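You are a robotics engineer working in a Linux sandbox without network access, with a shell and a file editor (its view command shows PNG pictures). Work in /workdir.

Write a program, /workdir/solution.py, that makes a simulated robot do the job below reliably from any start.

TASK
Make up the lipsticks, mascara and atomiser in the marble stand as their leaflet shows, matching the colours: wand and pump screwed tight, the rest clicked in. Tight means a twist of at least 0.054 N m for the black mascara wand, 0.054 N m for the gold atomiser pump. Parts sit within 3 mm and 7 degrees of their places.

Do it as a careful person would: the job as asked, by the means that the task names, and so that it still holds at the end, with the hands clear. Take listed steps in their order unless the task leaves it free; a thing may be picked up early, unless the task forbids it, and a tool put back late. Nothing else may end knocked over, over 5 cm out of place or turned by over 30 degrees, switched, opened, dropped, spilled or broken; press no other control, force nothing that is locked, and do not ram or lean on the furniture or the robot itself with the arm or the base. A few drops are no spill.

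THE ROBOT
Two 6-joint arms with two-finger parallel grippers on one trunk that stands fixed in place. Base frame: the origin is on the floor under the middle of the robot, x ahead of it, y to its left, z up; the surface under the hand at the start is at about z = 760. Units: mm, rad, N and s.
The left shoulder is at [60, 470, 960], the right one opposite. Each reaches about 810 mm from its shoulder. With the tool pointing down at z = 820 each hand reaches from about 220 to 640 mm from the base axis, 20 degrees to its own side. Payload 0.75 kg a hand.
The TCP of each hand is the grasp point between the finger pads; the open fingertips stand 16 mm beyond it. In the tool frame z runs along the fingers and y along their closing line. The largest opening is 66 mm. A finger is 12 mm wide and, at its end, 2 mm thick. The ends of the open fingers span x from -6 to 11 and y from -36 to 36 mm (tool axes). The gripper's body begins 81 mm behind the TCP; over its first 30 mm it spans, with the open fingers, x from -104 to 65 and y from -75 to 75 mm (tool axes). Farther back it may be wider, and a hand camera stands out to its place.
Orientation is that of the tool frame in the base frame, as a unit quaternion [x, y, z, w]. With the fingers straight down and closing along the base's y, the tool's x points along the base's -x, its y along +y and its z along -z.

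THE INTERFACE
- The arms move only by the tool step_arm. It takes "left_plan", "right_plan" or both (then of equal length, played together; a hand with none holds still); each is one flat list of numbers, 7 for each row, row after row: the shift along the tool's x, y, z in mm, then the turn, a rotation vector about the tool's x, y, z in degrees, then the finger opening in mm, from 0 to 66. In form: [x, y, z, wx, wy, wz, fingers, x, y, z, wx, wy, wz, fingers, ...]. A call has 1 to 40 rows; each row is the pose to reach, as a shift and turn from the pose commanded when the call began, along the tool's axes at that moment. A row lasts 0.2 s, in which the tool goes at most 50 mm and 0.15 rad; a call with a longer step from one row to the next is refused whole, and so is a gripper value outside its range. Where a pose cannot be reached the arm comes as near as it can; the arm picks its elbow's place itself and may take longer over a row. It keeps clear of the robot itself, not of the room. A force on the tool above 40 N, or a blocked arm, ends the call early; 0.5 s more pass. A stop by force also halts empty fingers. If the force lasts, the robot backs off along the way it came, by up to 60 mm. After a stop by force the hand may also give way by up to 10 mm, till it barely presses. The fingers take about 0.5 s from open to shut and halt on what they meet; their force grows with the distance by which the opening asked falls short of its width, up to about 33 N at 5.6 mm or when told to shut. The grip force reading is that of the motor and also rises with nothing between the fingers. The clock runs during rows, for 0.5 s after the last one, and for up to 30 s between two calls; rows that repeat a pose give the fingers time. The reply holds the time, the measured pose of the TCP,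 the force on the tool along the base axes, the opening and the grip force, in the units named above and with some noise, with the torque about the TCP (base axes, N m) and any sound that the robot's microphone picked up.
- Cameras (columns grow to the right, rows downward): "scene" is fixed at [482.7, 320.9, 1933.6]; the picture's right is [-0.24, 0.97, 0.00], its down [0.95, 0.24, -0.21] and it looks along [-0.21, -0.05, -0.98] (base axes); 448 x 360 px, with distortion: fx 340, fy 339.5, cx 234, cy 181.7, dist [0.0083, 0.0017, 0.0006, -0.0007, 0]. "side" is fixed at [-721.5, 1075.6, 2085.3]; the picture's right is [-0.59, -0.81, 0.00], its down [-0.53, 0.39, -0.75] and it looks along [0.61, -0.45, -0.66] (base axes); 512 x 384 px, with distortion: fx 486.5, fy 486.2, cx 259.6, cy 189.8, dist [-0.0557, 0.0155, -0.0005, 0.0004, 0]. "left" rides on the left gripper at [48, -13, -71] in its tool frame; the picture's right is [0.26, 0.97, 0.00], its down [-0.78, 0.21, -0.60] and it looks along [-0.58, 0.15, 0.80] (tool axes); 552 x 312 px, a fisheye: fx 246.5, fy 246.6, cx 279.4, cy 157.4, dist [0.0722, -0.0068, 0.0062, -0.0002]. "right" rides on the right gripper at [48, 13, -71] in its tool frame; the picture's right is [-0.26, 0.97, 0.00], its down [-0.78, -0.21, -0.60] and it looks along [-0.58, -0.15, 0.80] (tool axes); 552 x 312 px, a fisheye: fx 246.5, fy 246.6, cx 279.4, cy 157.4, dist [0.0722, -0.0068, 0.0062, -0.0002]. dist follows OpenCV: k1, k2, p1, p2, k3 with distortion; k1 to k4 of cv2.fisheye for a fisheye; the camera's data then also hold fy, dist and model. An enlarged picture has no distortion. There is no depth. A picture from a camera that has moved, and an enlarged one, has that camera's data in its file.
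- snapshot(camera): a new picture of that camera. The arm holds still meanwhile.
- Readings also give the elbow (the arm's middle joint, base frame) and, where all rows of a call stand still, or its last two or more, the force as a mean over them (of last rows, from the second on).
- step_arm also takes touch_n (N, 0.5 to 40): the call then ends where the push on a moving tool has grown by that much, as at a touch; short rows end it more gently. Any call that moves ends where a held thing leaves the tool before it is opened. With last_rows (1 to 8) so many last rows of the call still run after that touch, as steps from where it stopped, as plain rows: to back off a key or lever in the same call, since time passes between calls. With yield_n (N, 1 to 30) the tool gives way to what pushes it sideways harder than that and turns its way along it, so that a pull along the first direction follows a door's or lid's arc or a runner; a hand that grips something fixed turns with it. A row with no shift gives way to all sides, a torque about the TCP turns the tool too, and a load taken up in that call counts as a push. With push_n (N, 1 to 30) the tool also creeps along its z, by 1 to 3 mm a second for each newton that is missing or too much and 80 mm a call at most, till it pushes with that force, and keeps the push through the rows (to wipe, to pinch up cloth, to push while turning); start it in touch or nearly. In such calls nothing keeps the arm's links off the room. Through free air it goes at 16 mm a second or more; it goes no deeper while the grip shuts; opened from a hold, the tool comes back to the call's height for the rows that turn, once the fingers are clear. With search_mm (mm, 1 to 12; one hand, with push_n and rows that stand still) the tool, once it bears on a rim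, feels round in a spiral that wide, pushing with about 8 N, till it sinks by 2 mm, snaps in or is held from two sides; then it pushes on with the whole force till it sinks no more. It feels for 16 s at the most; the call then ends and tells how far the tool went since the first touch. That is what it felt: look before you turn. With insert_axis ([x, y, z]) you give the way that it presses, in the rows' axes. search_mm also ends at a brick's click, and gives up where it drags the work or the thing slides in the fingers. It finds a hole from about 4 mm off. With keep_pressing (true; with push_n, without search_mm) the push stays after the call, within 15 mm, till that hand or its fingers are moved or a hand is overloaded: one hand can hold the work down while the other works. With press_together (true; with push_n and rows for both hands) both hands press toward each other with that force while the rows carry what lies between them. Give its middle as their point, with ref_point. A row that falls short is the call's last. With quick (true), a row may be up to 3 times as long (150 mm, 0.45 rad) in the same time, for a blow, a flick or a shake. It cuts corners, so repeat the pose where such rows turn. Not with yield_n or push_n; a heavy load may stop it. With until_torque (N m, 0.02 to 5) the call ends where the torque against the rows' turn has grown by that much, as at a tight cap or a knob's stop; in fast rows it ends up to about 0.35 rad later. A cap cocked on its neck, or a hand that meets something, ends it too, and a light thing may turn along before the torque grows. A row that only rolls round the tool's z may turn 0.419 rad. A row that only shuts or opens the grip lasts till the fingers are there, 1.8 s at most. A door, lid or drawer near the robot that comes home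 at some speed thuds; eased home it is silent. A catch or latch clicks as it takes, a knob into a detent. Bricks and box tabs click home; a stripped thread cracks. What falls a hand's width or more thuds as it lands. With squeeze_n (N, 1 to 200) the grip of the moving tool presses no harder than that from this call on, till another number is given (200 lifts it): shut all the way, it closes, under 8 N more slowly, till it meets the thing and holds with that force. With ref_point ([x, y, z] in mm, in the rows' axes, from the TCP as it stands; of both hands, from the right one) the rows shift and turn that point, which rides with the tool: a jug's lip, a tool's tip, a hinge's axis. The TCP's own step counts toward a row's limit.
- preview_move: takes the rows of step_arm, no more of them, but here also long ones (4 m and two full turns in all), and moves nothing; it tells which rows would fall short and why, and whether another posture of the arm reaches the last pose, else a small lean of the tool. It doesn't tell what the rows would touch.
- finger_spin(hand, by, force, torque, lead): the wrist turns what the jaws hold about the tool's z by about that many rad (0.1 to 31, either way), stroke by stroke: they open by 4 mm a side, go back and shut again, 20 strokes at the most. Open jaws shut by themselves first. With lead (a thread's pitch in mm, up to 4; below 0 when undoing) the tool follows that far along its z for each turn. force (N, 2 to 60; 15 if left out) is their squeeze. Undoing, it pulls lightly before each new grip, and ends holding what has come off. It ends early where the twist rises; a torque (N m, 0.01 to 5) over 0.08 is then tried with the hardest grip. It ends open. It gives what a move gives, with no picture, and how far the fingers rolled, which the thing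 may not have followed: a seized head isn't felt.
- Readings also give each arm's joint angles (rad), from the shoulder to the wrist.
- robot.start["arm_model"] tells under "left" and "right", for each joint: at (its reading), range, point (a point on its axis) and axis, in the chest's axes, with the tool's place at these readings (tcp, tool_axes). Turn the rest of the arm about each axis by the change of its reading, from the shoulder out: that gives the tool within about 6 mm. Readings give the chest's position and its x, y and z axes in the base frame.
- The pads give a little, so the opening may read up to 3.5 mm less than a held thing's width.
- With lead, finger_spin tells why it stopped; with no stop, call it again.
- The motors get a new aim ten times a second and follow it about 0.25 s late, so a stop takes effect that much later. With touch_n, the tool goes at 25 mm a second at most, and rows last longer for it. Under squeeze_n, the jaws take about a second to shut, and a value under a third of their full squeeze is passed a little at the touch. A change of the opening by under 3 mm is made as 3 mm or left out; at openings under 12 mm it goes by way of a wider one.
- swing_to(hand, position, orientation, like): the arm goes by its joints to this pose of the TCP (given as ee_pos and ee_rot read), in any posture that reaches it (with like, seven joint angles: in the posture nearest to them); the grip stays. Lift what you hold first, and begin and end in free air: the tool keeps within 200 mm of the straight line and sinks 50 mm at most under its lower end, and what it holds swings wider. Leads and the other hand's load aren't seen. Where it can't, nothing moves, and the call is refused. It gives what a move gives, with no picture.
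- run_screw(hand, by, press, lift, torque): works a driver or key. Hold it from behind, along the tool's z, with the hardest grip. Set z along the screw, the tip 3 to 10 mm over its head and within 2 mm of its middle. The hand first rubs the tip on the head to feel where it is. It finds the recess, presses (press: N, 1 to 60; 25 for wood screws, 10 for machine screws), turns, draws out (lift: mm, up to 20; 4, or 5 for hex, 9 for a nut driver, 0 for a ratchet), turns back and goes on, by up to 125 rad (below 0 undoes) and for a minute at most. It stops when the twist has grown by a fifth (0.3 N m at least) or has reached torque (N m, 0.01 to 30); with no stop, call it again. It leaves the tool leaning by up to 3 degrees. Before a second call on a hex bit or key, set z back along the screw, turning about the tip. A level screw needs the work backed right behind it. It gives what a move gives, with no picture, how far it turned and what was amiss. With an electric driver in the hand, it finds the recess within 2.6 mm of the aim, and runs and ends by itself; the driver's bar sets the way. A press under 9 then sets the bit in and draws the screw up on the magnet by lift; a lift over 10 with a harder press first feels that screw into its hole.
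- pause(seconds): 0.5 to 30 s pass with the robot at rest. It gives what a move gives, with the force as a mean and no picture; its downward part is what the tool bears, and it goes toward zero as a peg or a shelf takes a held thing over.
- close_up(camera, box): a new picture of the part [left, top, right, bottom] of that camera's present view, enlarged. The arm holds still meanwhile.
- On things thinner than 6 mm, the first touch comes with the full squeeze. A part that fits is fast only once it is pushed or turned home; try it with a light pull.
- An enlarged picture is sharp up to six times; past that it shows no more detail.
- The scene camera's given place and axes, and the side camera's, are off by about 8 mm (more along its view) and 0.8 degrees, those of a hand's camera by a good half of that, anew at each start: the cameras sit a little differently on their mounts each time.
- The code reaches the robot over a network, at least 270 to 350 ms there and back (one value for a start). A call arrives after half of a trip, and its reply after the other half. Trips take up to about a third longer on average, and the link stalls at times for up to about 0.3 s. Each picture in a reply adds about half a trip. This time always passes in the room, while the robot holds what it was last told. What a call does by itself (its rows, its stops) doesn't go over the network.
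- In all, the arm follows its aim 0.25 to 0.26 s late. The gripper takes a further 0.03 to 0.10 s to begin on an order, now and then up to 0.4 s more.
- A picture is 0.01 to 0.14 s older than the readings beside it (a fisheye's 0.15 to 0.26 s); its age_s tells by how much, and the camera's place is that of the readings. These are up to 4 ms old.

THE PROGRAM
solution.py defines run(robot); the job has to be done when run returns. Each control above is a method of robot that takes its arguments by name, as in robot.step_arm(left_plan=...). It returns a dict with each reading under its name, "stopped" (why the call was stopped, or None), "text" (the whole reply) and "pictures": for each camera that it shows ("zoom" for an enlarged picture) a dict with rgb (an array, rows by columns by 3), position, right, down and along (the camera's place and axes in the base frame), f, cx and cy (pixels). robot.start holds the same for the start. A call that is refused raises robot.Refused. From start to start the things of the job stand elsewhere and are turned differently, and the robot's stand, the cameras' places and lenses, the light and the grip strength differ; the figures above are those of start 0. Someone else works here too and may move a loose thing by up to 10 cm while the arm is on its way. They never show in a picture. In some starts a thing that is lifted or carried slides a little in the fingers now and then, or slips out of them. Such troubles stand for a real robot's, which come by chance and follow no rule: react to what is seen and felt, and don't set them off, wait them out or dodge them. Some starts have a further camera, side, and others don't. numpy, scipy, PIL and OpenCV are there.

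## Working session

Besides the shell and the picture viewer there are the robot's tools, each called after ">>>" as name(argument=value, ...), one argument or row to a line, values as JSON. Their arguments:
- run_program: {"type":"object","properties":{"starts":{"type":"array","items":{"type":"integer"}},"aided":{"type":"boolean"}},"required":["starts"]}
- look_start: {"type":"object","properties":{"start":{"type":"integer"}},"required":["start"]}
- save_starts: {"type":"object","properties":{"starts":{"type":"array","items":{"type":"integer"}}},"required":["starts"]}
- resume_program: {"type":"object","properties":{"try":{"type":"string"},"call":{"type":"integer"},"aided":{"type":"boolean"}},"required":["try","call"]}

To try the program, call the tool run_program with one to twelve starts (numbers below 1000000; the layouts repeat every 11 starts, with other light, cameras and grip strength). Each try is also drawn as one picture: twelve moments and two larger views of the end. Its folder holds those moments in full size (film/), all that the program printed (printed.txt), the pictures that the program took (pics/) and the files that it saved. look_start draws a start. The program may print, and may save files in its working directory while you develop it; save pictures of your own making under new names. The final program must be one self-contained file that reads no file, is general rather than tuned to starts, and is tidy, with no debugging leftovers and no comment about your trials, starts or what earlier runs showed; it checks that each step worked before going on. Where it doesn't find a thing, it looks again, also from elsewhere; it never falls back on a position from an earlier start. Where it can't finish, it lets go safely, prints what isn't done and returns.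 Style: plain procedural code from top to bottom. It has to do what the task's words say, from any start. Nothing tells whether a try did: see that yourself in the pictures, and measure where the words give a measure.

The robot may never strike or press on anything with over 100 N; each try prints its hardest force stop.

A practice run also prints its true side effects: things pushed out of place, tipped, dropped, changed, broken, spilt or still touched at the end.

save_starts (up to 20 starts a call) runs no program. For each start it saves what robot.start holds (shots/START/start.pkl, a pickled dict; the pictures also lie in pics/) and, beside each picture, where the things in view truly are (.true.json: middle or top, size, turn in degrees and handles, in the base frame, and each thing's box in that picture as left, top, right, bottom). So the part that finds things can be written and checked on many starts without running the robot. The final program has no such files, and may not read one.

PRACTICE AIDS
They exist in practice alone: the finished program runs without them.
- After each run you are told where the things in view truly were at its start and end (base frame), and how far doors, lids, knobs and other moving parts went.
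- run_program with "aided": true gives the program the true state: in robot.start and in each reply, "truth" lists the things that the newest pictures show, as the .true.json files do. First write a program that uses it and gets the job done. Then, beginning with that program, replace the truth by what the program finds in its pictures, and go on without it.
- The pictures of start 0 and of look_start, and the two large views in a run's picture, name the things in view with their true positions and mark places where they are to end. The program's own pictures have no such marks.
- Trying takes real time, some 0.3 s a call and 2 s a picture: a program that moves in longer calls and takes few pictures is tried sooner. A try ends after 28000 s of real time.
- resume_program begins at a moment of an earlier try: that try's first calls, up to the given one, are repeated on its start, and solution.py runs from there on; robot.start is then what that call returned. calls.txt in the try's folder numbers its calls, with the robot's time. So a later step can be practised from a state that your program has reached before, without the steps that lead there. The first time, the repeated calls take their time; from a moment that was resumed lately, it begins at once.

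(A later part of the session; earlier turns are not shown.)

```bash
cd /workdir && sed -n 520,1060p solution.py
```

```text
def doubled(normals):
    return np.column_stack([normals[:, 0] ** 2 - normals[:, 1] ** 2, 2 * normals[:, 0] * normals[:, 1]])


def agreement(grain, pixels, normals, weights=None):
    """For each set of pixels, how well the picture's edges there have these normals."""
    return np.average(np.einsum('tnk,nk->tn', sample(grain, pixels), doubled(normals)), axis=1, weights=weights)


def balance(normals):
    """Weights that let the edges along an outline and across it count alike, so that mere stripes score nothing."""
    ways = doubled(normals)
    along = ways @ np.linalg.eigh(ways.T @ ways)[1][:, -1] > 0
    return 1 / np.where(along, along.sum(), (~along).sum())


def search_edges(view, names, spread):
    """The filter's terms that lay the outlines best on the picture's edges, moving them by about spread pixels."""
    edges = expected_edges(view, names)
    if len(edges.pixels) < 10:
        return np.zeros(TERMS)
    keep = slice(None, None, 1 + len(edges.pixels) // 300)
    pixels, normals, moves = edges.pixels[keep], edges.normals[keep], edges.moves[keep]
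    root = np.linalg.cholesky(world.cov)
    effects = moves.reshape(-1, TERMS) @ root
    variances, modes = np.linalg.eigh(effects.T @ effects / len(pixels))
    modes = root @ modes[:, -8:] * np.minimum(1, spread * view['zoom'] / np.sqrt(variances[-8:].clip(1e-12)))
    moves = (moves @ modes).astype(np.float32)
    grain, random, best = grain_of(view), np.random.default_rng(0), np.zeros((1, 8))
    for scatter, blur in ((1.2, 2.0), (0.5, 1.5), (0.3, 1.0), (0.15, 1.0), (0.08, 0.5)):
        count = 4000 if scatter > 1 else 1500
        trials = np.vstack([best, best[random.integers(len(best), size=count)] + random.normal(0, scatter, (count, 8))])
        places = pixels + (moves @ trials.T.astype(np.float32)).transpose(2, 0, 1)
        scores = agreement(cv2.GaussianBlur(grain, (0, 0), blur * view['zoom']), places, normals)
        best = trials[np.argsort(0.002 * (trials ** 2).sum(1) - scores)[:30]]
    return modes @ best[0]


def fit(view, names, spread=0):
    """Corrects the belief by the view. Gives, for each thing, the share of its outline that lies on an edge."""
    total = search_edges(view, names, spread) if spread else np.zeros(TERMS)
    correct(total)
    prior = np.linalg.inv(world.cov)
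    for reach in np.array([4, 3, 2, 1.5, 1.5]) * view['zoom']:
        edges = expected_edges(view, names)
        if len(edges.pixels) < 10:
            return dict.fromkeys([*names, 'all'], 0.0)
        offsets, strengths = find_edges(view, edges.pixels, edges.normals, reach)
        rows = np.einsum('ni,nik->nk', edges.normals, edges.moves)
        step = np.zeros(TERMS)
        for power in (1, 1, 2, 2):
            misfits = (offsets - rows @ step) / (0.3 * reach)
            weights = (np.clip(strengths / 6, 0, 1) / view['zoom']) ** 2 / (1 + misfits ** 2) ** power
            information = prior + (rows.T * weights) @ rows
            step = np.linalg.solve(information, (rows.T * weights) @ offsets - prior @ total)
        correct(step)
        total = total + step
    world.cov = np.linalg.inv(information)
    world.cov = (world.cov + world.cov.T) / 2
    good = (np.abs(offsets - rows @ step) < 0.6 * view['zoom']) & (strengths > 2.5)
    shares = {name: good[edges.owners == i].sum() / max(12, np.sum(edges.owners == i)) for i, name in enumerate(names)}
    return {**shares, 'all': good.sum() / max(30, len(good))}


def as_view(picture, hand):
    smooth = cv2.GaussianBlur(picture['rgb'].astype(np.float32), (0, 0), 0.7)
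    return {**picture, 'hand': hand, 'smooth': smooth, 'zoom': max(1.0, np.sqrt(picture['f'] / 250))}


def calibrate_mount(hand, views):
    """Finds how the camera sits on its hand from views of the empty fingers, each given with their gap."""
    nominal = inverse(rigid(*MOUNTS[hand]))
    across = np.arange(-9, 9.1)
    shifts = np.stack(np.meshgrid(across, across, np.arange(-14, 14.1, 2)), -1).reshape(-1, 3)
    scores = 0
    for view, gap in views:
        edges = finger_outline(gap)
        points = carry(nominal, edges[:, :3])
        pixels, normals, _ = edge_pixels(view, points, edges[:, 3:] @ nominal[:3, :3].T)
        outward = pixels - np.repeat(pixels.reshape(2, -1, 2).mean(1), len(pixels) // 2, axis=0)
        normals *= np.sign((outward * normals).sum(1))[:, None]
        light, places = np.log(view['smooth'].max(2) + 15), project(view, points + shifts[:, None])
        scores += np.clip(sample(light, places + 2 * normals) - sample(light, places - 2 * normals), -0.5, 0.6).mean(1)
    error, prior = np.r_[shifts[scores.argmax()], 0, 0, 0], 1 / np.square([3, 3, 5, .005, .005, .005])
    for reach in (4, 3, 2, 2, 2):
        to_camera = rigid(error[:3], error[3:]) @ nominal
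        information, pull = np.diag(prior), -prior * error
        for view, gap in views:
            edges = finger_outline(gap)
            points = carry(to_camera, edges[:, :3])
            pixels, normals, slopes = edge_pixels(view, points, edges[:, 3:] @ to_camera[:3, :3].T)
            offsets, strengths = find_edges(view, pixels, normals, reach)
            weights = (np.clip(strengths / 10, 0, 1) / (1 + (offsets / (0.4 * reach)) ** 2)) ** 2
            rows = np.einsum('ni,nik->nk', normals, slopes)
            rows = np.hstack([rows, np.cross(points, rows)])
            information += (rows.T * weights) @ rows
            pull += (rows.T * weights) @ offsets
        error += np.linalg.solve(information, pull)
    world.arms[hand].mount = inverse(rigid(error[:3], error[3:]) @ nominal)


# ---------------------------------------------------------------- finding things by their colours

def colour_masks(view):
    """Where the view shows each colour, judged against the white table."""
    image = view['smooth']
    dimmest = image.min(2)
    low, high = np.percentile(dimmest[dimmest > 0.3 * np.percentile(dimmest, 97)], [40, 90])
    white = np.median(image[(dimmest >= low) & (dimmest <= high)], axis=0)
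    hue, saturation, value = cv2.split(cv2.cvtColor(image / white.astype(np.float32), cv2.COLOR_RGB2HSV))

    def near(middle, width):
        return np.abs((hue - middle + 180) % 360 - 180) < width

    return {'white': (saturation < .08) & (value > .55),
            'cream': (saturation < .16) & (value > .55),
            'marble': near(20, 28) & (saturation >= .08) & (saturation < .33) & (value > .5),
            'wood': near(26, 14) & (saturation >= .33) & (value > .12),
            'black': (value < .33) & (saturation * value < .06),
            'gold': near(40, 12) & (saturation > .45) & (value > .3),
            'red': near(356, 14) & (saturation > .45) & (value > .2),
            'purple': near(283, 30) & (saturation > .25) & (saturation * value > .08),
            'teal': near(178, 22) & (saturation > .3) & (saturation * value > .1)}


def colour_probes(name):
    """Points in the frame of the block or the stand, with the colour expected there and a weight."""
    base = SHAPES[name][0]
    rim = [rectangle((0, 0), base.half + margin, base.top, 0)[::2, :3] for margin in (-6, 10)]
    probes = [(point, base.colour, 1.0) for point in rim[0]] + [(point, base.colour, -1.0) for point in rim[1]]
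    if name == 'stand':
        for colour, (x, _) in SOCKETS.items():
            probes += [((x, DOT_Y, base.top), colour, 4.0), ((x, 0, base.top), 'white', -2.0)]
    for part in group(name)[1:]:
        prism = SHAPES[part][-1]
        inside = carry(inverse(pose_of(name)) @ pose_of(part), (0, 0, prism.top - 8))
        probes.append((inside, prism.colour, 4.0))
    return probes


def colour_search(view, probes, yaws, count):
    """The places and turns on the table at which the probes meet their colours best."""
    cell, margin = 4.0, 40
    camera = camera_of(view['hand'])
    grid = np.stack(np.meshgrid(np.arange(60, 900, cell), np.arange(-540, 620, cell), indexing='ij'), -1)
    masks, layers = colour_masks(view), {}
    for point, colour, _ in probes:
        key = (colour, round(point[2] / 4) * 4)
        if key not in layers:
            pixels = project(view, carry(inverse(camera), np.dstack([grid, np.full(grid.shape[:2], TABLE_Z + key[1])])))
            layer = sample(masks[colour].astype(np.float32), pixels) * in_picture(view, pixels)
            layers[key] = cv2.GaussianBlur(layer.astype(np.float32), (0, 0), 0.8)
    rows, columns = np.subtract(grid.shape[:2], 2 * margin)
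    scores = np.zeros((len(yaws), rows, columns), np.float32)
    for score, yaw in zip(scores, yaws):
        turned = carry(upright((0, 0, 0), yaw), [point for point, _, _ in probes])
        for (i, j), (point, colour, weight) in zip(np.round(turned[:, :2] / cell).astype(int) + margin, probes):
            score += weight * layers[colour, round(point[2] / 4) * 4][i:i + rows, j:j + columns]
    found = []
    for _ in range(count):
        k, i, j = np.unravel_index(scores.argmax(), scores.shape)
        found.append(upright((*grid[i + margin, j + margin], 0), yaws[k]))
        scores[np.cos(yaws - yaws[k]) > np.cos(0.3), max(0, i - 4):i + 5, max(0, j - 4):j + 5] = -np.inf
    return found


def evidence(view, names, share):
    """By how many points a fitted outline lies on edges more often than it would by chance."""
    return (share - 0.4) * len(expected_edges(view, names).pixels)


def find_fixture(view, name):
    """Looks for the block or the stand anywhere in the view. Tells whether it was found."""
    before, tries = remember(), []

    def try_at(local):
        put(name, 'table', local, (30, 30, 0.5, .001, .001, 0.2))
        share = fit(view, group(name), spread=4)['all']
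        tries.append((share, len(tries), evidence(view, group(name), share), remember()))
        recall(before)

    for local in colour_search(view, colour_probes(name), np.radians(np.arange(0, 360, 4)), 4):
        try_at(local)
    best = max(tries)[-1][0][name][1]
    for along in (-60, 60):  # the rows repeat, so a fit may be one place off
        try_at(best @ rigid((along, 0, 0)))
    found = [tried for tried in tries if tried[2] > 15]
    if found:
        recall(max(found)[-1])
    return bool(found)


def search_table(view, name, stances, centres, step):
    """The poses, best first and with scores, at which a part fits the view, resting within 19 mm of these places."""
    camera, across = camera_of(view['hand']), np.arange(-19, 20, step)
    to_camera, eye = inverse(camera), camera[:3, 3]
    shifts = np.stack(np.meshgrid(across, across, [0]), -1).reshape(-1, 3)
    grain, masks = cv2.GaussianBlur(grain_of(view), (0, 0), 0.8 * view['zoom']), colour_masks(view)
    prisms = [prism for prism in SHAPES[name] if prism.colour != 'cream' and prism.half[0] > 4] or SHAPES[name]
    colours = {prism.colour: cv2.GaussianBlur(masks[prism.colour].astype(np.float32), (0, 0), 1) for prism in prisms}
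    found = []
    cells = [np.r_[centre[:2], ground] for centre in centres for ground in np.unique(ground_under(centre + shifts))]
    for centre in cells:
        places = centre + shifts + (0, 0, 8)
        free = in_picture(view, project(view, carry(to_camera, places)), 8) & (places[:, 0] > TABLE_X)
        free &= np.min([distance_to(other, places) for other in FIXTURES], axis=0) > 6
        free &= (ground_under(places) == centre[2]) & ~blocked(view, places)
        for stance in stances if free.any() else []:
            pose = rigid(centre) @ stance
            tint = np.mean([sample(colours[prism.colour], project(view, carry(to_camera, carry(
                pose, np.linspace((0, 0, prism.bottom + 2), (0, 0, prism.top - 2), 5)) + shifts[free, None]))).mean(1)
                for prism in prisms], axis=0)
            tried = shifts[free][tint > 0.25]
            if len(tried):
                local_eye = carry(inverse(pose), eye)
                edges = outline(name, local_eye)
                edges = edges[~hidden(local_eye, edges[:, :3], [planes(prism) for prism in SHAPES[name]])]
                points = carry(pose, edges[:, :3])
                normals = edge_pixels(view, carry(to_camera, points), edges[:, 3:] @ (to_camera @ pose)[:3, :3].T)[1]
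                pixels = project(view, carry(to_camera, points + tried[:, None]))
                scores = agreement(grain, pixels, normals, balance(normals)) + 0.3 * tint[tint > 0.25]
                found.append((scores.max(), rigid(tried[scores.argmax()]) @ pose))
    return sorted(found, key=lambda candidate: -candidate[0])
# ---------------------------------------------------------------- moving

def set_up(robot):
    start = robot.start
    chest = np.eye(4)
    chest[:3, :3], chest[:3, 3] = np.transpose(start['chest axes']), start['chest position']
    world.robot, world.arms, world.places, world.cov = robot, {}, {}, np.zeros((TERMS, TERMS))
    world.heard, world.fast = [], set()
    for hand in HANDS:
        model = start['arm_model'][hand]
        axes = np.array(model['axis'])[JOINTS] @ chest[:3, :3].T
        world.arms[hand] = SimpleNamespace(
            axes=axes / np.linalg.norm(axes, axis=1, keepdims=True),
            points=carry(chest, np.array(model['point'])[JOINTS]),
            zero=np.array(model['at'])[JOINTS], limits=np.array(model['range'])[JOINTS],
            tool=chest @ rigid(model['tcp'], turn_of(np.transpose(model['tool_axes']))), mount=rigid(*MOUNTS[hand]),
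            angles=np.array(start[f'{hand}_joint angles'])[JOINTS], offsets=np.zeros(6), play=np.zeros(6),
            lead=np.zeros(6), friction=FRICTION, gap=start[f'{hand}_finger_gap'], opening=WIDEST,
            lens={key: start['pictures'][hand][key] for key in ('model', 'dist', 'f', 'fy', 'cx', 'cy')})
        doubt(hand, OFFSET_SPREAD)
        doubt(hand + ' play', PLAY_SPREAD)
    for name in ('block', 'stand'):
        put(name, 'table', upright((0, 0, -2000)), np.ones(6))  # out of the way until it is found
    for name, pocket in POCKETS.items():
        put(name, 'block', upright(pocket), (0.3, 0.3, 0.2, .005, .005, .01))


def read_angles(hand, reply):
    """The joints' readings, refined by the reading of the tool's pose, which is finer."""
    angles, weights = np.array(reply[f'{hand}_joint angles'])[JOINTS], 1 / np.array([.1, .1, .1, .001, .001, .001])
    pose, twists = forward(hand, angles)
    read = rigid(reply[f'{hand}_ee_pos'], Rotation.from_quat(reply[f'{hand}_ee_rot']).as_rotvec())
    rows = about(pose[:3, 3], twists) * weights[:, None]
    return angles + np.linalg.solve(rows.T @ rows + np.eye(6) / .0007 ** 2, rows.T @ (difference(read, pose) * weights))


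def take_reading(reply):
    """Notes the arms' readings. What is known of a joint's error fades as the joint moves."""
    world.heard += [word for line in reply['text'].splitlines() if line.startswith('heard:')
                    for word in line.replace(',', ' ').split()[1:]]
    for hand, arm in world.arms.items():
        angles = read_angles(hand, reply)
        moved = np.abs(angles - arm.angles)
        kept = np.exp(-moved / 0.03)
        slot = SLOTS[hand + ' play']
        world.cov[slot, :] *= kept[:, None]
        world.cov[:, slot] *= kept
        world.cov[slot, slot] += np.diag((1 - kept ** 2) * PLAY_SPREAD ** 2 + 0.0002 ** 2 * (moved.max() > 0.001))
        world.cov[SLOTS[hand], SLOTS[hand]] += np.eye(6) * 0.001 ** 2 * moved.max()
        arm.lead = arm.lead + arm.angles - angles
        arm.angles, arm.play, arm.gap = angles, arm.play * kept, reply[f'{hand}_finger_gap']
    return reply


def send(hand, rows, **options):
    """Plays these shifts and turns, and makes sure that nothing stopped them and nothing was lost."""
    arm = world.arms[hand]
    plan = [float(value) for row in rows for value in (*row, arm.opening)]
    reply = take_reading(world.robot.step_arm(**{f'{hand}_plan': plan}, **options))
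    if reply['stopped']:
        arm.lead = np.zeros(6)
        raise Trouble(reply['stopped'])
    if len(group(hand)) > 1 and arm.gap < 5:
        raise Trouble(f'the {group(hand)[1]} has slipped out')
    return reply


def bearing(hand, place):
    x, y = place[:2] - world.arms[hand].points[1, :2]
    return np.arctan2(y, x)


def joints_for(hand, goal, near=None, bent=ELBOW_BENT):
    """The joint angles for a tool pose, with the wrist bent the usual way, or None where it is out of easy reach."""
    angles, miss = solve_joints(hand, goal, true_angles(hand) if near is None else near)
    if angles[4] < 0:
        angles[3:] = angles[3] + np.pi, -angles[4], angles[5] + np.pi
    angles[[3, 5]] = (angles[[3, 5]] + np.pi) % (2 * np.pi) - np.pi
    low, high = world.arms[hand].limits.T
    within = np.all(angles > low + 0.15) and np.all(angles < high - 0.15)
    return angles if miss < 0.5 and within and angles[2] > bent else None


def reach_for(hand, goal, near=None, bent=ELBOW_LEAST):
    """The joint angles for a tool pose. At the end of its reach the arm leans the tool outward about the pads."""
    pivot = carry(goal, PAD)
    axis = direction(bearing(hand, pivot) - np.pi / 2)
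    for lean in np.radians(range(16)):
        angles = joints_for(hand, rigid(pivot, axis * lean) @ rigid(-pivot) @ goal, near, bent)
        if angles is not None:
            return angles
    raise Trouble(f'the {hand} hand cannot reach {goal[:3, 3].round()}')


def run_path(hand, path, strains=None, touching=False):
    """Sends the arm through these true joint angles.

    Each joint's command leads it by what friction holds it back, and by its strain: the joints are springs, so that
    makes the tool press. In free air a joint that has gone some way is taken to trail by just its friction, and how far
    it overshoots on turning back tells by how much that friction was misjudged.
    """
    arm = world.arms[hand]
    start, readings, first_lead = true_angles(hand), arm.angles, arm.lead.clip(-arm.friction, arm.friction)
    origin = inverse(forward(hand, readings - SAG + arm.lead)[0])
    aim, lead, run, rows = start.copy(), first_lead, np.zeros(6), [np.zeros(6)]
    for angles, strain in zip(path, strains or [0] * len(path)):
        way = np.where(np.abs(angles - aim) > 0.002, angles - aim, 0)
        aim, run = aim + way, np.where(way * run < 0, way, run + way)
        lead = np.where(way != 0, np.sign(way) * arm.friction, lead)
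        command = readings + aim - start - SAG + lead + strain
        step = origin @ forward(hand, command)[0]
        row = np.r_[step[:3, 3], np.degrees(turn_of(step))]
        jump = row - rows[-1]
        pieces = 1 + int(max(np.linalg.norm(jump[:3]) / 48, np.linalg.norm(jump[3:]) / 8.2))
        rows += [row - jump * k / pieces for k in reversed(range(pieces))]
    arm.lead = command + SAG - readings
    send(hand, rows[1:] + rows[-1:])
    if not touching:
        slid = np.abs(run) > 0.006
        if np.abs(aim - start).max() < 0.2:
            turned_back = slid * (lead - first_lead) / (2 * arm.friction)
            overshoot = (arm.angles - readings - aim + start).clip(-0.008, 0.008) * turned_back
            arm.friction = (arm.friction - 0.08 * overshoot).clip(0.3 * FRICTION, 1.7 * FRICTION)
        arm.lead = np.where(slid, np.sign(lead) * arm.friction, arm.lead.clip(-arm.friction, arm.friction))


def move(hand, *goals, speed=25.0, touching=False):
    """Moves the tool along straight lines through the goals, at about speed mm a row."""
    angles, path = true_angles(hand), []
    for goal in goals:
        start, target = forward(hand, angles)[0], reach_for(hand, goal, angles)
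        way = difference(forward(hand, target)[0], start)
        turn = max(np.linalg.norm(way[3:]), np.abs(target - angles).max())
        count = 1 + int(max(np.linalg.norm(way[:3]) / speed, turn / 0.075))
        for share in 0.5 - 0.5 * np.cos(np.pi * np.arange(1, count + 1) / count):
            between = angles + (target - angles) * share
            pose = forward(hand, between)[0]
            pose[:3, 3] = start[:3, 3] + way[:3] * share
            path.append(solve_joints(hand, pose, between)[0])
        angles = target
    while path:
        turns = np.abs(np.diff([true_angles(hand), *path[:30]], axis=0)).sum(1).cumsum()
        count = max(1, np.sum(turns < 3))  # the rows of one call may not add up to half a turn
        run_path(hand, path[:count], touching=touching)
        path = path[count:]


def settle(hand, goal, point, tolerance, tries=5, swing=0.008):
    """Comes down onto the goal anew until this point of the tool is within tolerance of where it should be.

    The joints stick, so small corrections don't take; but the same approach ends alike each time.
    """
    for _ in range(tries):
        error = carry(goal, point) - carry(pose_of(hand), point)
        if np.linalg.norm(error * [1, 1, 0.4]) < tolerance:
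            return
        angles = reach_for(hand, goal)
        back = reach_for(hand, raised(goal, 12), angles) - angles
        back[0] = -np.copysign(swing, world.arms[hand].lead[0])
        run_path(hand, [angles + back * share for share in (1, 1, 0.6, 0.3, 0)])


def push(hand, force, point):
    """Presses down through this point with a force that grows from nothing."""
    strain = about(point, forward(hand, true_angles(hand))[1])[2] * -force / STIFFNESS
    shares = np.linspace(0, 1, 2 + int(force / 4))[1:]
    run_path(hand, [true_angles(hand)] * len(shares), [strain * share for share in shares], touching=True)


def relax(hand):
    """Lays each joint's command on the joint, so that the arm neither presses nor creeps."""
    arm = world.arms[hand]
    run_path(hand, [true_angles(hand)] * 2, [-arm.lead.clip(-arm.friction, arm.friction)] * 2, touching=True)


def roll(hand, by):
    """Turns the wrist alone, about the tool's z. Gives the torque against that turn, with the joint's friction."""
    count = 1 + int(abs(by) / 0.25)
    world.arms[hand].lead[5] -= by
    reply = send(hand, [(0, 0, 0, 0, 0, np.degrees(by * (k + 1) / count)) for k in range(count)])
    return -np.sign(by) * np.dot(reply[f'{hand}_ft_torque'], pose_of(hand)[:3, 2])


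def grip(hand, opening, squeeze=200):
    world.arms[hand].opening = min(opening, WIDEST)
    send(hand, [np.zeros(6)], squeeze_n=squeeze)


def take_view(hand, point=None, half=100):
    """A picture from a hand's camera: the whole of it, or enlarged about a point."""
    if point is None:
        return as_view(world.robot.snapshot(camera=hand)['pictures'][hand], hand)
    pixel = project(world.arms[hand].lens, carry(inverse(camera_of(hand)), point))
    middle = np.clip(pixel, half, np.subtract(PICTURE_SIZE, half)).round().astype(int)
    box = [*(middle - half).tolist(), *(middle + half).tolist()]
    return as_view(world.robot.close_up(camera=hand, box=box)['pictures']['zoom'], hand)


# ---------------------------------------------------------------- looking

def kind(name):
    return name if name == 'teal cover' else name.split()[-1]


def other_hand(hand):
    return HANDS[hand == 'left']


def fixture_of(name):
    return next((fixture for fixture in FIXTURES if name in group(fixture)), None)


def scenery():
    return [name for fixture in FIXTURES if pose_of(fixture)[2, 3] > 0 for name in group(fixture)]


def lose(name):
    """Takes a part to have fallen somewhere near, so that it is looked for."""
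    put(name, 'table', upright((*middle_of(name)[:2], 0)), np.ones(6))


def observe(hand, name, point=None, spread=6, half=100, needed=None):
    """Takes a picture and corrects the belief by it. What is needed has to show where it is believed to be."""
    view, before = take_view(hand, point, half), remember()
    shares = fit(view, [*(other for other in scenery() if other != name), name], spread)
    if needed and evidence(view, [needed], shares[needed]) < -12:
        recall(before)
        raise Trouble(f'the {needed} is not where it was')


def close_view(hand, name, point):
    return take_view(hand, point, 35 + length_of(name) // 2)


def check_place(hand, name, spread=6):
    """Makes sure by a picture that a part is still where it was, if the camera can see it from here."""
    if fixture_of(name):
        return observe(hand, name, spread=spread, needed=fixture_of(name))
    view = take_view(hand)
    fit(view, scenery(), spread)
    if len(expected_edges(view, [name]).pixels) > 20:
        before, middle = remember(), middle_of(name)
        loosen(name, spread / 2, .05)
        if fit(view, [name], 2.5 * spread)[name] < 0.5:
            close, tries = close_view(hand, name, middle), [(0.36, before)]
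            for belief in (remember(), before):
                recall(belief)
                loosen(name, 1.5, .03)
                tries.append((fit(close, [name], spread=4)[name], remember()))
            recall(best_of(tries)[1])
            if best_of(tries) is tries[0]:
                raise Trouble(f'the {name} is not where it was')


def look_at_held(viewer, name):
    """Finds how the part lies in the fingers, allowing for more and more sliding until its outline fits."""
    view, before, tries = take_view(viewer, middle_of(name)), remember(), []
    for slide in (1, 3, 6):
        recall(before)
        doubt(name, slide * np.array([1, 0.5, 2, .02, .03, .01]), GRIP_HEIGHTS[kind(name)])
        tries.append((fit(view, [name], spread=5 + 3 * slide)[name] - 0.02 * slide, remember()))
        if tries[-1][0] > 0.3:
            break
    recall(best_of(tries)[1])


# ---------------------------------------------------------------- taking and setting down

GRIP_HEIGHTS = {'case': 32, 'refill': 39, 'cover': 33, 'barrel': 48, 'neck': 18, 'wand': 78, 'flask': 43, 'pump': 55,
                'teal cover': 17}
TRAVEL_Z = 902.0  # the height of the tool at which it, and a standing part in it, clear all that stands about
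PARKS = {'right': pointing((330, -220, 935), 0.5), 'left': pointing((370, 300, 935), -0.3)}


def aloft(tool):
    return raised(tool, max(0, TRAVEL_Z - tool[2, 3]))


def skyline():
    return max([TABLE_Z] + [heights_of(name)[1] for name in scenery()])


def travel(hand, *goals):
    """Goes straight up until the hand and its load clear all that stands about, then through the goals."""
    rise = max([0] + [skyline() + 10 - heights_of(name)[0] for name in group(hand)[1:]])
    move(hand, aloft(raised(pose_of(hand), rise)), *goals)


def park(hand):
    if np.linalg.norm(difference(PARKS[hand], pose_of(hand))[:2]) > 25:
        travel(hand, raised(PARKS[hand], 50 * any(name in THREADED for name in group(hand))))


def heading_of(tool):
    """The way that an upright tool's camera looks."""
    return np.arctan2(-tool[1, 0], -tool[0, 0])


def width_at(name, height=None):
    return 2 * next(prism.half[0] for prism in SHAPES[name] if prism.top >= (height or GRIP_HEIGHTS[kind(name)]))


def hold(name, yaw, tilt, roll=0.0):
    """The tool's pose in the frame of a part that it holds."""
    return pointing((0, 0, GRIP_HEIGHTS[kind(name)]), yaw, tilt) @ rigid(turn=(0, 0, roll)) @ rigid(-PAD)


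def ease(hand, name, tool, least=0, margin=AMPLE):
    """How easily a hand comes down to this pose about a part: the more the better, and 0 where it cannot."""
    low = joints_for(hand, tool)
    high = None if low is None else joints_for(hand, aloft(tool), low)
    if high is None or min(low[4], high[4]) < 0.3 or np.abs(high - low).max() > 1:
        return 0
    room = clearance(tool, width_at(name) + margin, [name])
    return (room > least) * (min(room, 5) + 4 * min(low[2], 1) + 2 * min(low[4], high[4], 0.6))
```

```bash
cd /workdir && sed -n 1060,1420p solution.py
```

```text
def choose_hold(hand, name, tilts):
    """The best way for this hand to take a standing part, or None where it cannot."""
    part, options, heading = pose_of(name), [], 0.5 if hand == 'right' else -0.3
    for tilt in np.radians(tilts):
        for yaw in np.radians(np.arange(0, 360, 30 if SHAPES[name][0].round else 90)):
            score = ease(hand, name, part @ hold(name, yaw, tilt))
            if score:
                options.append((score + np.cos(yaw + yaw_of(part) - heading) - 6 * tilt, yaw, tilt))
    return hold(name, *max(options)[1:]) if options else None


def free_spots(name):
    """Free places on the table that both hands reach, well back from its edge; the best come first."""
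    spots = np.array([(x, y, TABLE_Z + 5) for x in range(280, 400, 10) for y in range(-60, 200, 10)], float)
    others = [other for other in SHAPES if holder_of(other) == 'table' and other != name]
    room = np.min([distance_to(other, spots) for other in others], axis=0)
    right, left = (np.linalg.norm(spots[:, :2] - world.arms[hand].points[1, :2], axis=1) for hand in ('right', 'left'))
    order = np.argsort(10 * (45 - room).clip(0) + 5 * (right - 590).clip(0) + 5 * (left - 555).clip(0) - spots[:, 0])
    chosen = []
    for spot in spots[order][room[order] > 25] - (0, 0, 5):
        if all(np.linalg.norm(spot - other) > 30 for other in chosen):
            chosen.append(spot)
    return chosen[:8]


def standing_place(hand, name, held, least=0):
    """Where on the table, and turned how, this hand can stand a part that it holds so; None where it cannot."""
    for spot in free_spots(name):
        options = []
        for yaw in np.radians(np.arange(0, 360, 15)):
            tool = upright(spot, yaw) @ held
            score = ease(hand, name, tool, least)
            if score:
                options.append((score + np.cos(joints_for(hand, tool)[5]), yaw))
        if options:
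            return upright(spot, max(options)[1])
    return None


def reach_round(hand, name, anchor, held):
    """Comes down over a part until it stands between the open fingers, with the tool at this pose on the anchor."""
    def goal(above):
        return raised(pose_of(anchor) @ held, above)

    width = width_at(name, carry(inverse(pose_of(name)) @ goal(0), PAD)[2])
    ample, narrow = (clearance(goal(0), width + margin, [name]) for margin in (AMPLE, NARROW))
    world.arms[hand].opening = width + (NARROW if ample < min(narrow, 0) else AMPLE)
    park(other_hand(hand))
    travel(hand, aloft(goal(45)))
    check_place(hand, name)
    move(hand, goal(45))
    check_place(hand, name)
    top = heights_of(name)[1] - carry(goal(0), PAD)[2] + 12
    move(hand, goal(top), speed=10)
    check_place(hand, name, spread=3)
    settle(hand, goal(top), PAD, 1.5)
    move(hand, goal(0), speed=6)
    if pose_of(hand)[2, 3] < goal(6)[2, 3]:
        settle(hand, goal(0), PAD, 1.2, tries=3)
    if pose_of(hand)[2, 3] > goal(6)[2, 3]:
        raise Trouble(f'the {hand} hand has come down on something')


def take(hand, name, held):
    reach_round(hand, name, name, held)
    grip(hand, 0)
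    if abs(world.arms[hand].gap - width_at(name) + 1.5) > 2.5:
        raise Trouble(f'the {hand} hand missed the {name}')
    if fixture_of(name):
        doubt(fixture_of(name), (1, 1, 0, 0, 0, .005))
    put(name, hand, inverse(pose_of(hand)) @ pose_of(name), (0.5, 0.8, 0.5, .02, .01, .03), GRIP_HEIGHTS[kind(name)])
    move(hand, raised(pose_of(hand), 12), speed=4)
    move(hand, raised(pose_of(hand), 65 if name in THREADED else 50), speed=15)
    look_at_held(hand, name)


def tool_for(name, part):
    """The tool pose that brings a held part to this pose."""
    return part @ inverse(world.places[name][1])


def set_down(hand, name, part):
    """Puts the held part on the table in this pose."""
    park(other_hand(hand))
    move(hand, aloft(pose_of(hand)), aloft(tool_for(name, part)), raised(tool_for(name, part), 25))
    look_at_held(hand, name)
    observe(hand, name)
    move(hand, raised(tool_for(name, part), 8), speed=8)
    move(hand, raised(tool_for(name, part), -1.5), speed=3, touching=True)
    put(name, 'table', rigid((*difference(pose_of(name), part)[:2], -TABLE_Z)) @ part, (.1, .1, .1, .002, .002, .03))
    loosen(name, 2, .05)
    grip(hand, width_at(name) + AMPLE)
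    move(hand, raised(pose_of(hand), 45), speed=10)
    check_place(hand, name)


# ---------------------------------------------------------------- picking up a part that has fallen over

def lying(name, up=(-1, 0, 0)):
    """A part on its side with its middle over the origin, its top toward x and this direction of its own frame up."""
    pose = rigid((-length_of(name) / 2, 0, girth_of(name)))
    pose[:3, :3] = (0, 0, 1), np.cross(up, (0, 0, 1)), up
    return pose


def lying_holds(name, part, tilts, lower_by=0, margin=AMPLE, lean=0):
    """The hands and holds, best first, with which a part that lies so can be taken at these angles to its axis."""
    options, rise, yaw = [], max(0, 10 - girth_of(name)), np.arctan2(-part[2, 1], -part[2, 0]) + lean
    for hand in HANDS:
        for rank, tilt in enumerate(np.radians(tilts)):
            for turn in (0, np.pi):
                tool = raised(part @ raised(hold(name, yaw, tilt, turn), -lower_by), rise)
                score = ease(hand, name, tool, margin=margin)
                if score:
                    options.append((0.3 * rank - score, len(options), hand, inverse(part) @ tool))
    return [option[2:] for option in sorted(options)]


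def plan_righting(name, part):
    """A hand and a slanting hold with which a part that lies so can be taken and then turned upright; or None."""
    for hand, held in lying_holds(name, part, (55, 50, 45, 60, 40, 65)):
        if (slanted_turns(hand, name, resting(name), held) if name in THREADED
                else standing_place(hand, name, held, least=2) is not None):
            return hand, held
    return None


def lying_place(hand, name, held):
    """Where this hand can lay a part that it holds so, if possible such that it can be turned upright; or None."""
    up, places = -held[:3, 2] * (1, 1, 0) / np.linalg.norm(held[:2, 2]), [None]
    for spot in free_spots(name)[:4]:
        for swerve in np.radians(sorted(range(-150, 210, 30), key=lambda degrees: abs(degrees - 20))):
            part = upright(spot, bearing('left', spot) + swerve) @ lying(name, up)
            if room_about(name, part) > 18 and ease(hand, name, part @ held, -3):
                if plan_righting(name, part):
                    return part
                places.insert(-1, part)
    return places[0]


def plan_lifting(name):
    """A hand and a hold from above for a lying part; in a tight place the fingers open less and lean aside."""
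    height = GRIP_HEIGHTS[kind(name)]
    for margin, lean in ((AMPLE, 0), (NARROW, 0), (NARROW, 0.25), (NARROW, -0.25)):
        for lower_by in range(0, height - 4, 8):
            if width_at(name, height - lower_by) == width_at(name):
                plans = lying_holds(name, pose_of(name), (90, 80, 100, 70, 110), lower_by, margin, lean)
                if plans:
                    return plans[0]
    raise Trouble(f'the {name} lies out of reach')


def pick_up(name):
    """Takes a lying part at a slant to turn it upright, or else from above to lay it down more handily."""
    hand, held = plan_righting(name, pose_of(name)) or plan_lifting(name)
    take(hand, name, held)
    park(hand)


# ---------------------------------------------------------------- putting the parts together

# For each part, in the leaflet's order: what takes it, where along that, and the heights of its foot there when it
# is home and when it meets the mouth.
SEATS = {'red case': ('stand', -90, 12, 34), 'purple case': ('stand', -30, 12, 34),
         'barrel': ('stand', 30, 12, 34), 'flask': ('stand', 90, 12, 34),
         'red refill': ('red case', 0, 16, 38), 'purple refill': ('purple case', 0, 16, 38),
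         'red cover': ('red refill', 0, 22, 60), 'purple cover': ('purple refill', 0, 22, 60),
         'neck': ('barrel', 0, 52, 60), 'wand': ('neck', 0, -40, 20),
         'pump': ('flask', 0, 8, 62), 'teal cover': ('pump', 0, 58, 73)}
THREADED = {'wand': 74, 'pump': 49}  # the height at which the fingers turn them
RIMS = {'wand': -28, 'pump': 18}  # the height of the foot when the cap meets the bottle's neck
THREAD_LENGTH = 6
TIGHT = 0.054  # N m


def seat_pose(name, height, yaw=0.0):
    holder, along = SEATS[name][:2]
    return pose_of(holder) @ upright((along, 0, height), yaw)


def foot_of(name):
    """Where the part's foot is, from the axis of its seat."""
    return carry(inverse(seat_pose(name, 0)), pose_of(name)[:3, 3])


def rest_height(name):
    """How deep a part goes into its seat before it is pressed or screwed."""
    return SEATS[name][2] + (THREAD_LENGTH if name in THREADED else 0 if SEATS[name][0] == 'stand' else 1.5)


def resting(name, yaw=0.0):
    return seat_pose(name, rest_height(name), yaw)


def seat_turns(name, held, bent=ELBOW_BENT):
    """The turns at which the left hand can seat a part that it holds so; best is to look across the row of sockets."""
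    across, turns = yaw_of(pose_of('stand')) - np.copysign(np.pi / 2, np.sin(yaw_of(pose_of('stand')))), []
    for swerve in np.radians((0, -30, -60, -90)):
        yaw = across + swerve - heading_of(resting(name) @ held)
        yaw = yaw if SHAPES[name][0].round else np.round(yaw / (np.pi / 2)) * np.pi / 2
        tool = resting(name, yaw) @ held
        reached = joints_for('left', aloft(tool), bent=bent) is not None
        if reached and clearance(tool, width_at(name) + AMPLE, [name]) > -1:
            turns.append(yaw)
    return turns


def seat_tilt(name):
    """By how many degrees the left hand has to slant its tool to reach a part's seat."""
    return next((tilt for tilt in (0, 12, 20) if seat_turns(name, hold(name, 0, np.radians(tilt)))), 20)


def bring_over(hand, name, yaw):
    def over(height):
        return tool_for(name, seat_pose(name, height, yaw))

    entry = SEATS[name][3]
    park(other_hand(hand))
    travel(hand, over(max(entry + 22, skyline() + 12 - seat_pose(name, 0)[2, 3])))
    look_at_held(hand, name)
    observe(hand, name, needed='stand')
    move(hand, over(entry + 22), speed=15)
    observe(hand, name, needed='stand')


def watch(hand, name):
    """Brings a hand's camera to where it sees a held part over its seat from the side. Tells whether it could."""
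    point = seat_pose(name, 0)[:3, 3]
    heading = bearing(hand, point)
    for distance in range(190, 400, 20):
        tool = pointing((*(point - distance * direction(heading))[:2], 915), heading, 0.4)
        angles = joints_for(hand, tool)
        if angles is not None and angles[2] > 0.8:
            world.arms[hand].opening = WIDEST
            travel(hand, tool)
            observe(hand, 'stand', needed='stand')
            look_at_held(hand, name)
            return True
    return False


def lower(hand, name, yaw, watched, aims):
    """Lowers the held part into its seat in short steps, drawing back and aiming anew whenever it meets something.

    Tells whether it went in.
    """
    entry, end, random = SEATS[name][3], rest_height(name), np.random.default_rng(0)
    level, guided = entry, entry - 3 if SEATS[name][0] == 'stand' else RIMS.get(name, -np.inf) - 1

    def over(height, aside=(0, 0)):
        return tool_for(name, seat_pose(name, height, yaw) @ rigid((*aside, 0)))

    for aim in range(aims):
        aside = random.normal(0, 0.7, 2) * (aim > 2)
        move(hand, over(level + 5), speed=6)
        doubt(name, (0.5, 0.2, 0.5, .005, .015, .005), GRIP_HEIGHTS[kind(name)])
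        if watched:
            observe(other_hand(hand), name, carry(pose_of(name), (0, 0, 0.3 * length_of(name))), spread=4, half=70)
        observe(hand, name, middle_of(name), spread=3 if watched else 4)
        above = level > entry - 2
        if above or name in THREADED:
            settle(hand, over(level + 3, aside), world.places[name][1][:3, 3], 0.8, swing=0.008 if above else 0.003)
        stride = 5
        while level > end + 2.5:
            move(hand, over(max(level - stride, end - 1), aside), speed=3, touching=True)
            stuck, level = foot_of(name)[2] > max(level - 2.5, end + 2.5), min(foot_of(name)[2], entry)
            if stuck:
                break
            stride, aside = 9, (0, 0)
        else:
            return True
        if level < guided:  # begun and caught aslant: eased off, it slides in when let go
            move(hand, over(level + 2), speed=3)
            if foot_of(name)[2] < entry - 1:
                return True
            level = entry
    return False


def click_in(hand, name):
    """Presses the held part, harder and harder, until it is heard to click."""
    for force in (12, 22, 30, 36):
        if 'snap' not in world.heard:
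            push(hand, force, pose_of(name)[:3, 3])
    if 'snap' in world.heard:
        world.fast.add(name)
    relax(hand)


def see_seated(hand, name, guesses):
    """Finds how a part sits in its seat, from guesses of its height, with how far that and its lean may be off."""
    holder, along, _, entry = SEATS[name]
    view, yaw, tries = take_view(hand, middle_of(name), 130), yaw_of(world.places[name][1]), []
    fit(view, [other for other in scenery() if other != name], spread=5)
    before = remember()
    for height, sink, lean in guesses:
        recall(before)
        put(name, holder, upright((along, 0, height), yaw), (0.3, 0.3, sink, lean, lean, .02), entry - height)
        tries.append((fit(view, [name], spread=4 + 150 * lean)[name] - 0.5 * lean, remember()))
    share, belief = best_of(tries)
    recall(belief)
    if share < 0.3 and name not in world.fast:
        lose(name)
        raise Trouble(f'the {name} is not in its seat')


def let_go(hand, name):
    """Opens the fingers, draws back, and sees whether the part has come to rest in its place or has stuck above it."""
    holder, along, home, _ = SEATS[name]
    yaw, height = yaw_of(inverse(pose_of(holder)) @ pose_of(name)), foot_of(name)[2]
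    put(name, holder, upright((along, 0, height), yaw), np.ones(6))
    grip(hand, world.arms[hand].gap + 16)
    doubt('stand', (0.7, 0.7, 0, 0, 0, .004))
    move(hand, raised(pose_of(hand), 12), speed=4)
    move(hand, raised(pose_of(hand), 38), speed=15)
    loose = [(rest_height(name), 2, .01), (max(height - 3, home), 3, .12)]
    see_seated(hand, name, [(home, 0.3, .01)] if name in world.fast else loose)


def insert(hand, name, yaw):
    """Leads the held part into its seat. For a thin stem, or at a second go, the other hand watches from the side."""
    world.heard.clear()
    for tricky in (True,) if name in THREADED else (False, True):
        bring_over(hand, name, yaw)
        watched = tricky and watch(other_hand(hand), name)
        if lower(hand, name, yaw, watched, 10 if tricky else 3):
            break
    else:
        raise Trouble(f'the {name} does not go in')
    if name not in THREADED and SEATS[name][0] != 'stand':
        click_in(hand, name)
    let_go(hand, name)
    if watched:
        observe(other_hand(hand), name, middle_of(name), spread=4, half=70)


def slanted_turns(hand, name, part, held, spare=1):
    """The turns about its axis that the slanting tool can give a long part here: cost, turn and joints of each."""
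    options, outward = [], 1 if hand == 'right' else -1
    for swerve in np.radians(np.arange(-45, 46, 7.5)):
        x, y = (part @ held)[:2, 2]
        yaw = bearing(hand, part[:3, 3]) + swerve - np.arctan2(y, x)
        tool = part @ upright((0, 0, 0), yaw) @ held
        low = joints_for(hand, tool)
        high = None if low is None else joints_for(hand, raised(tool, 75), low, ELBOW_LEAST + 0.3 * spare)
        if high is not None and min(low[4], high[4]) > 0.2 + 0.1 * spare and np.abs(high - low).max() < 1:
            room = clearance(tool, width_at(name) + AMPLE, [name])
            if room > 3 * spare:
                comfort = min(room, 10) / 10 + min(low[4], high[4], 0.5) + 3 * min(high[2], 1) + 0.3 * outward * swerve
                options.append((-comfort, yaw, low))
    return options


def plan_transfer(name):
    """The wand and the pump don't stand by themselves, so one hand has to reach both places, by slanting the tool."""
    for tilt in np.radians(np.arange(30, 76, 5)):
        held = hold(name, 0, tilt, np.pi)
        for hand in HANDS:
            ends = slanted_turns(hand, name, resting(name), held)
            plans = [(cost + more + 0.3 * np.abs(first - last).max(), yaw)
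```

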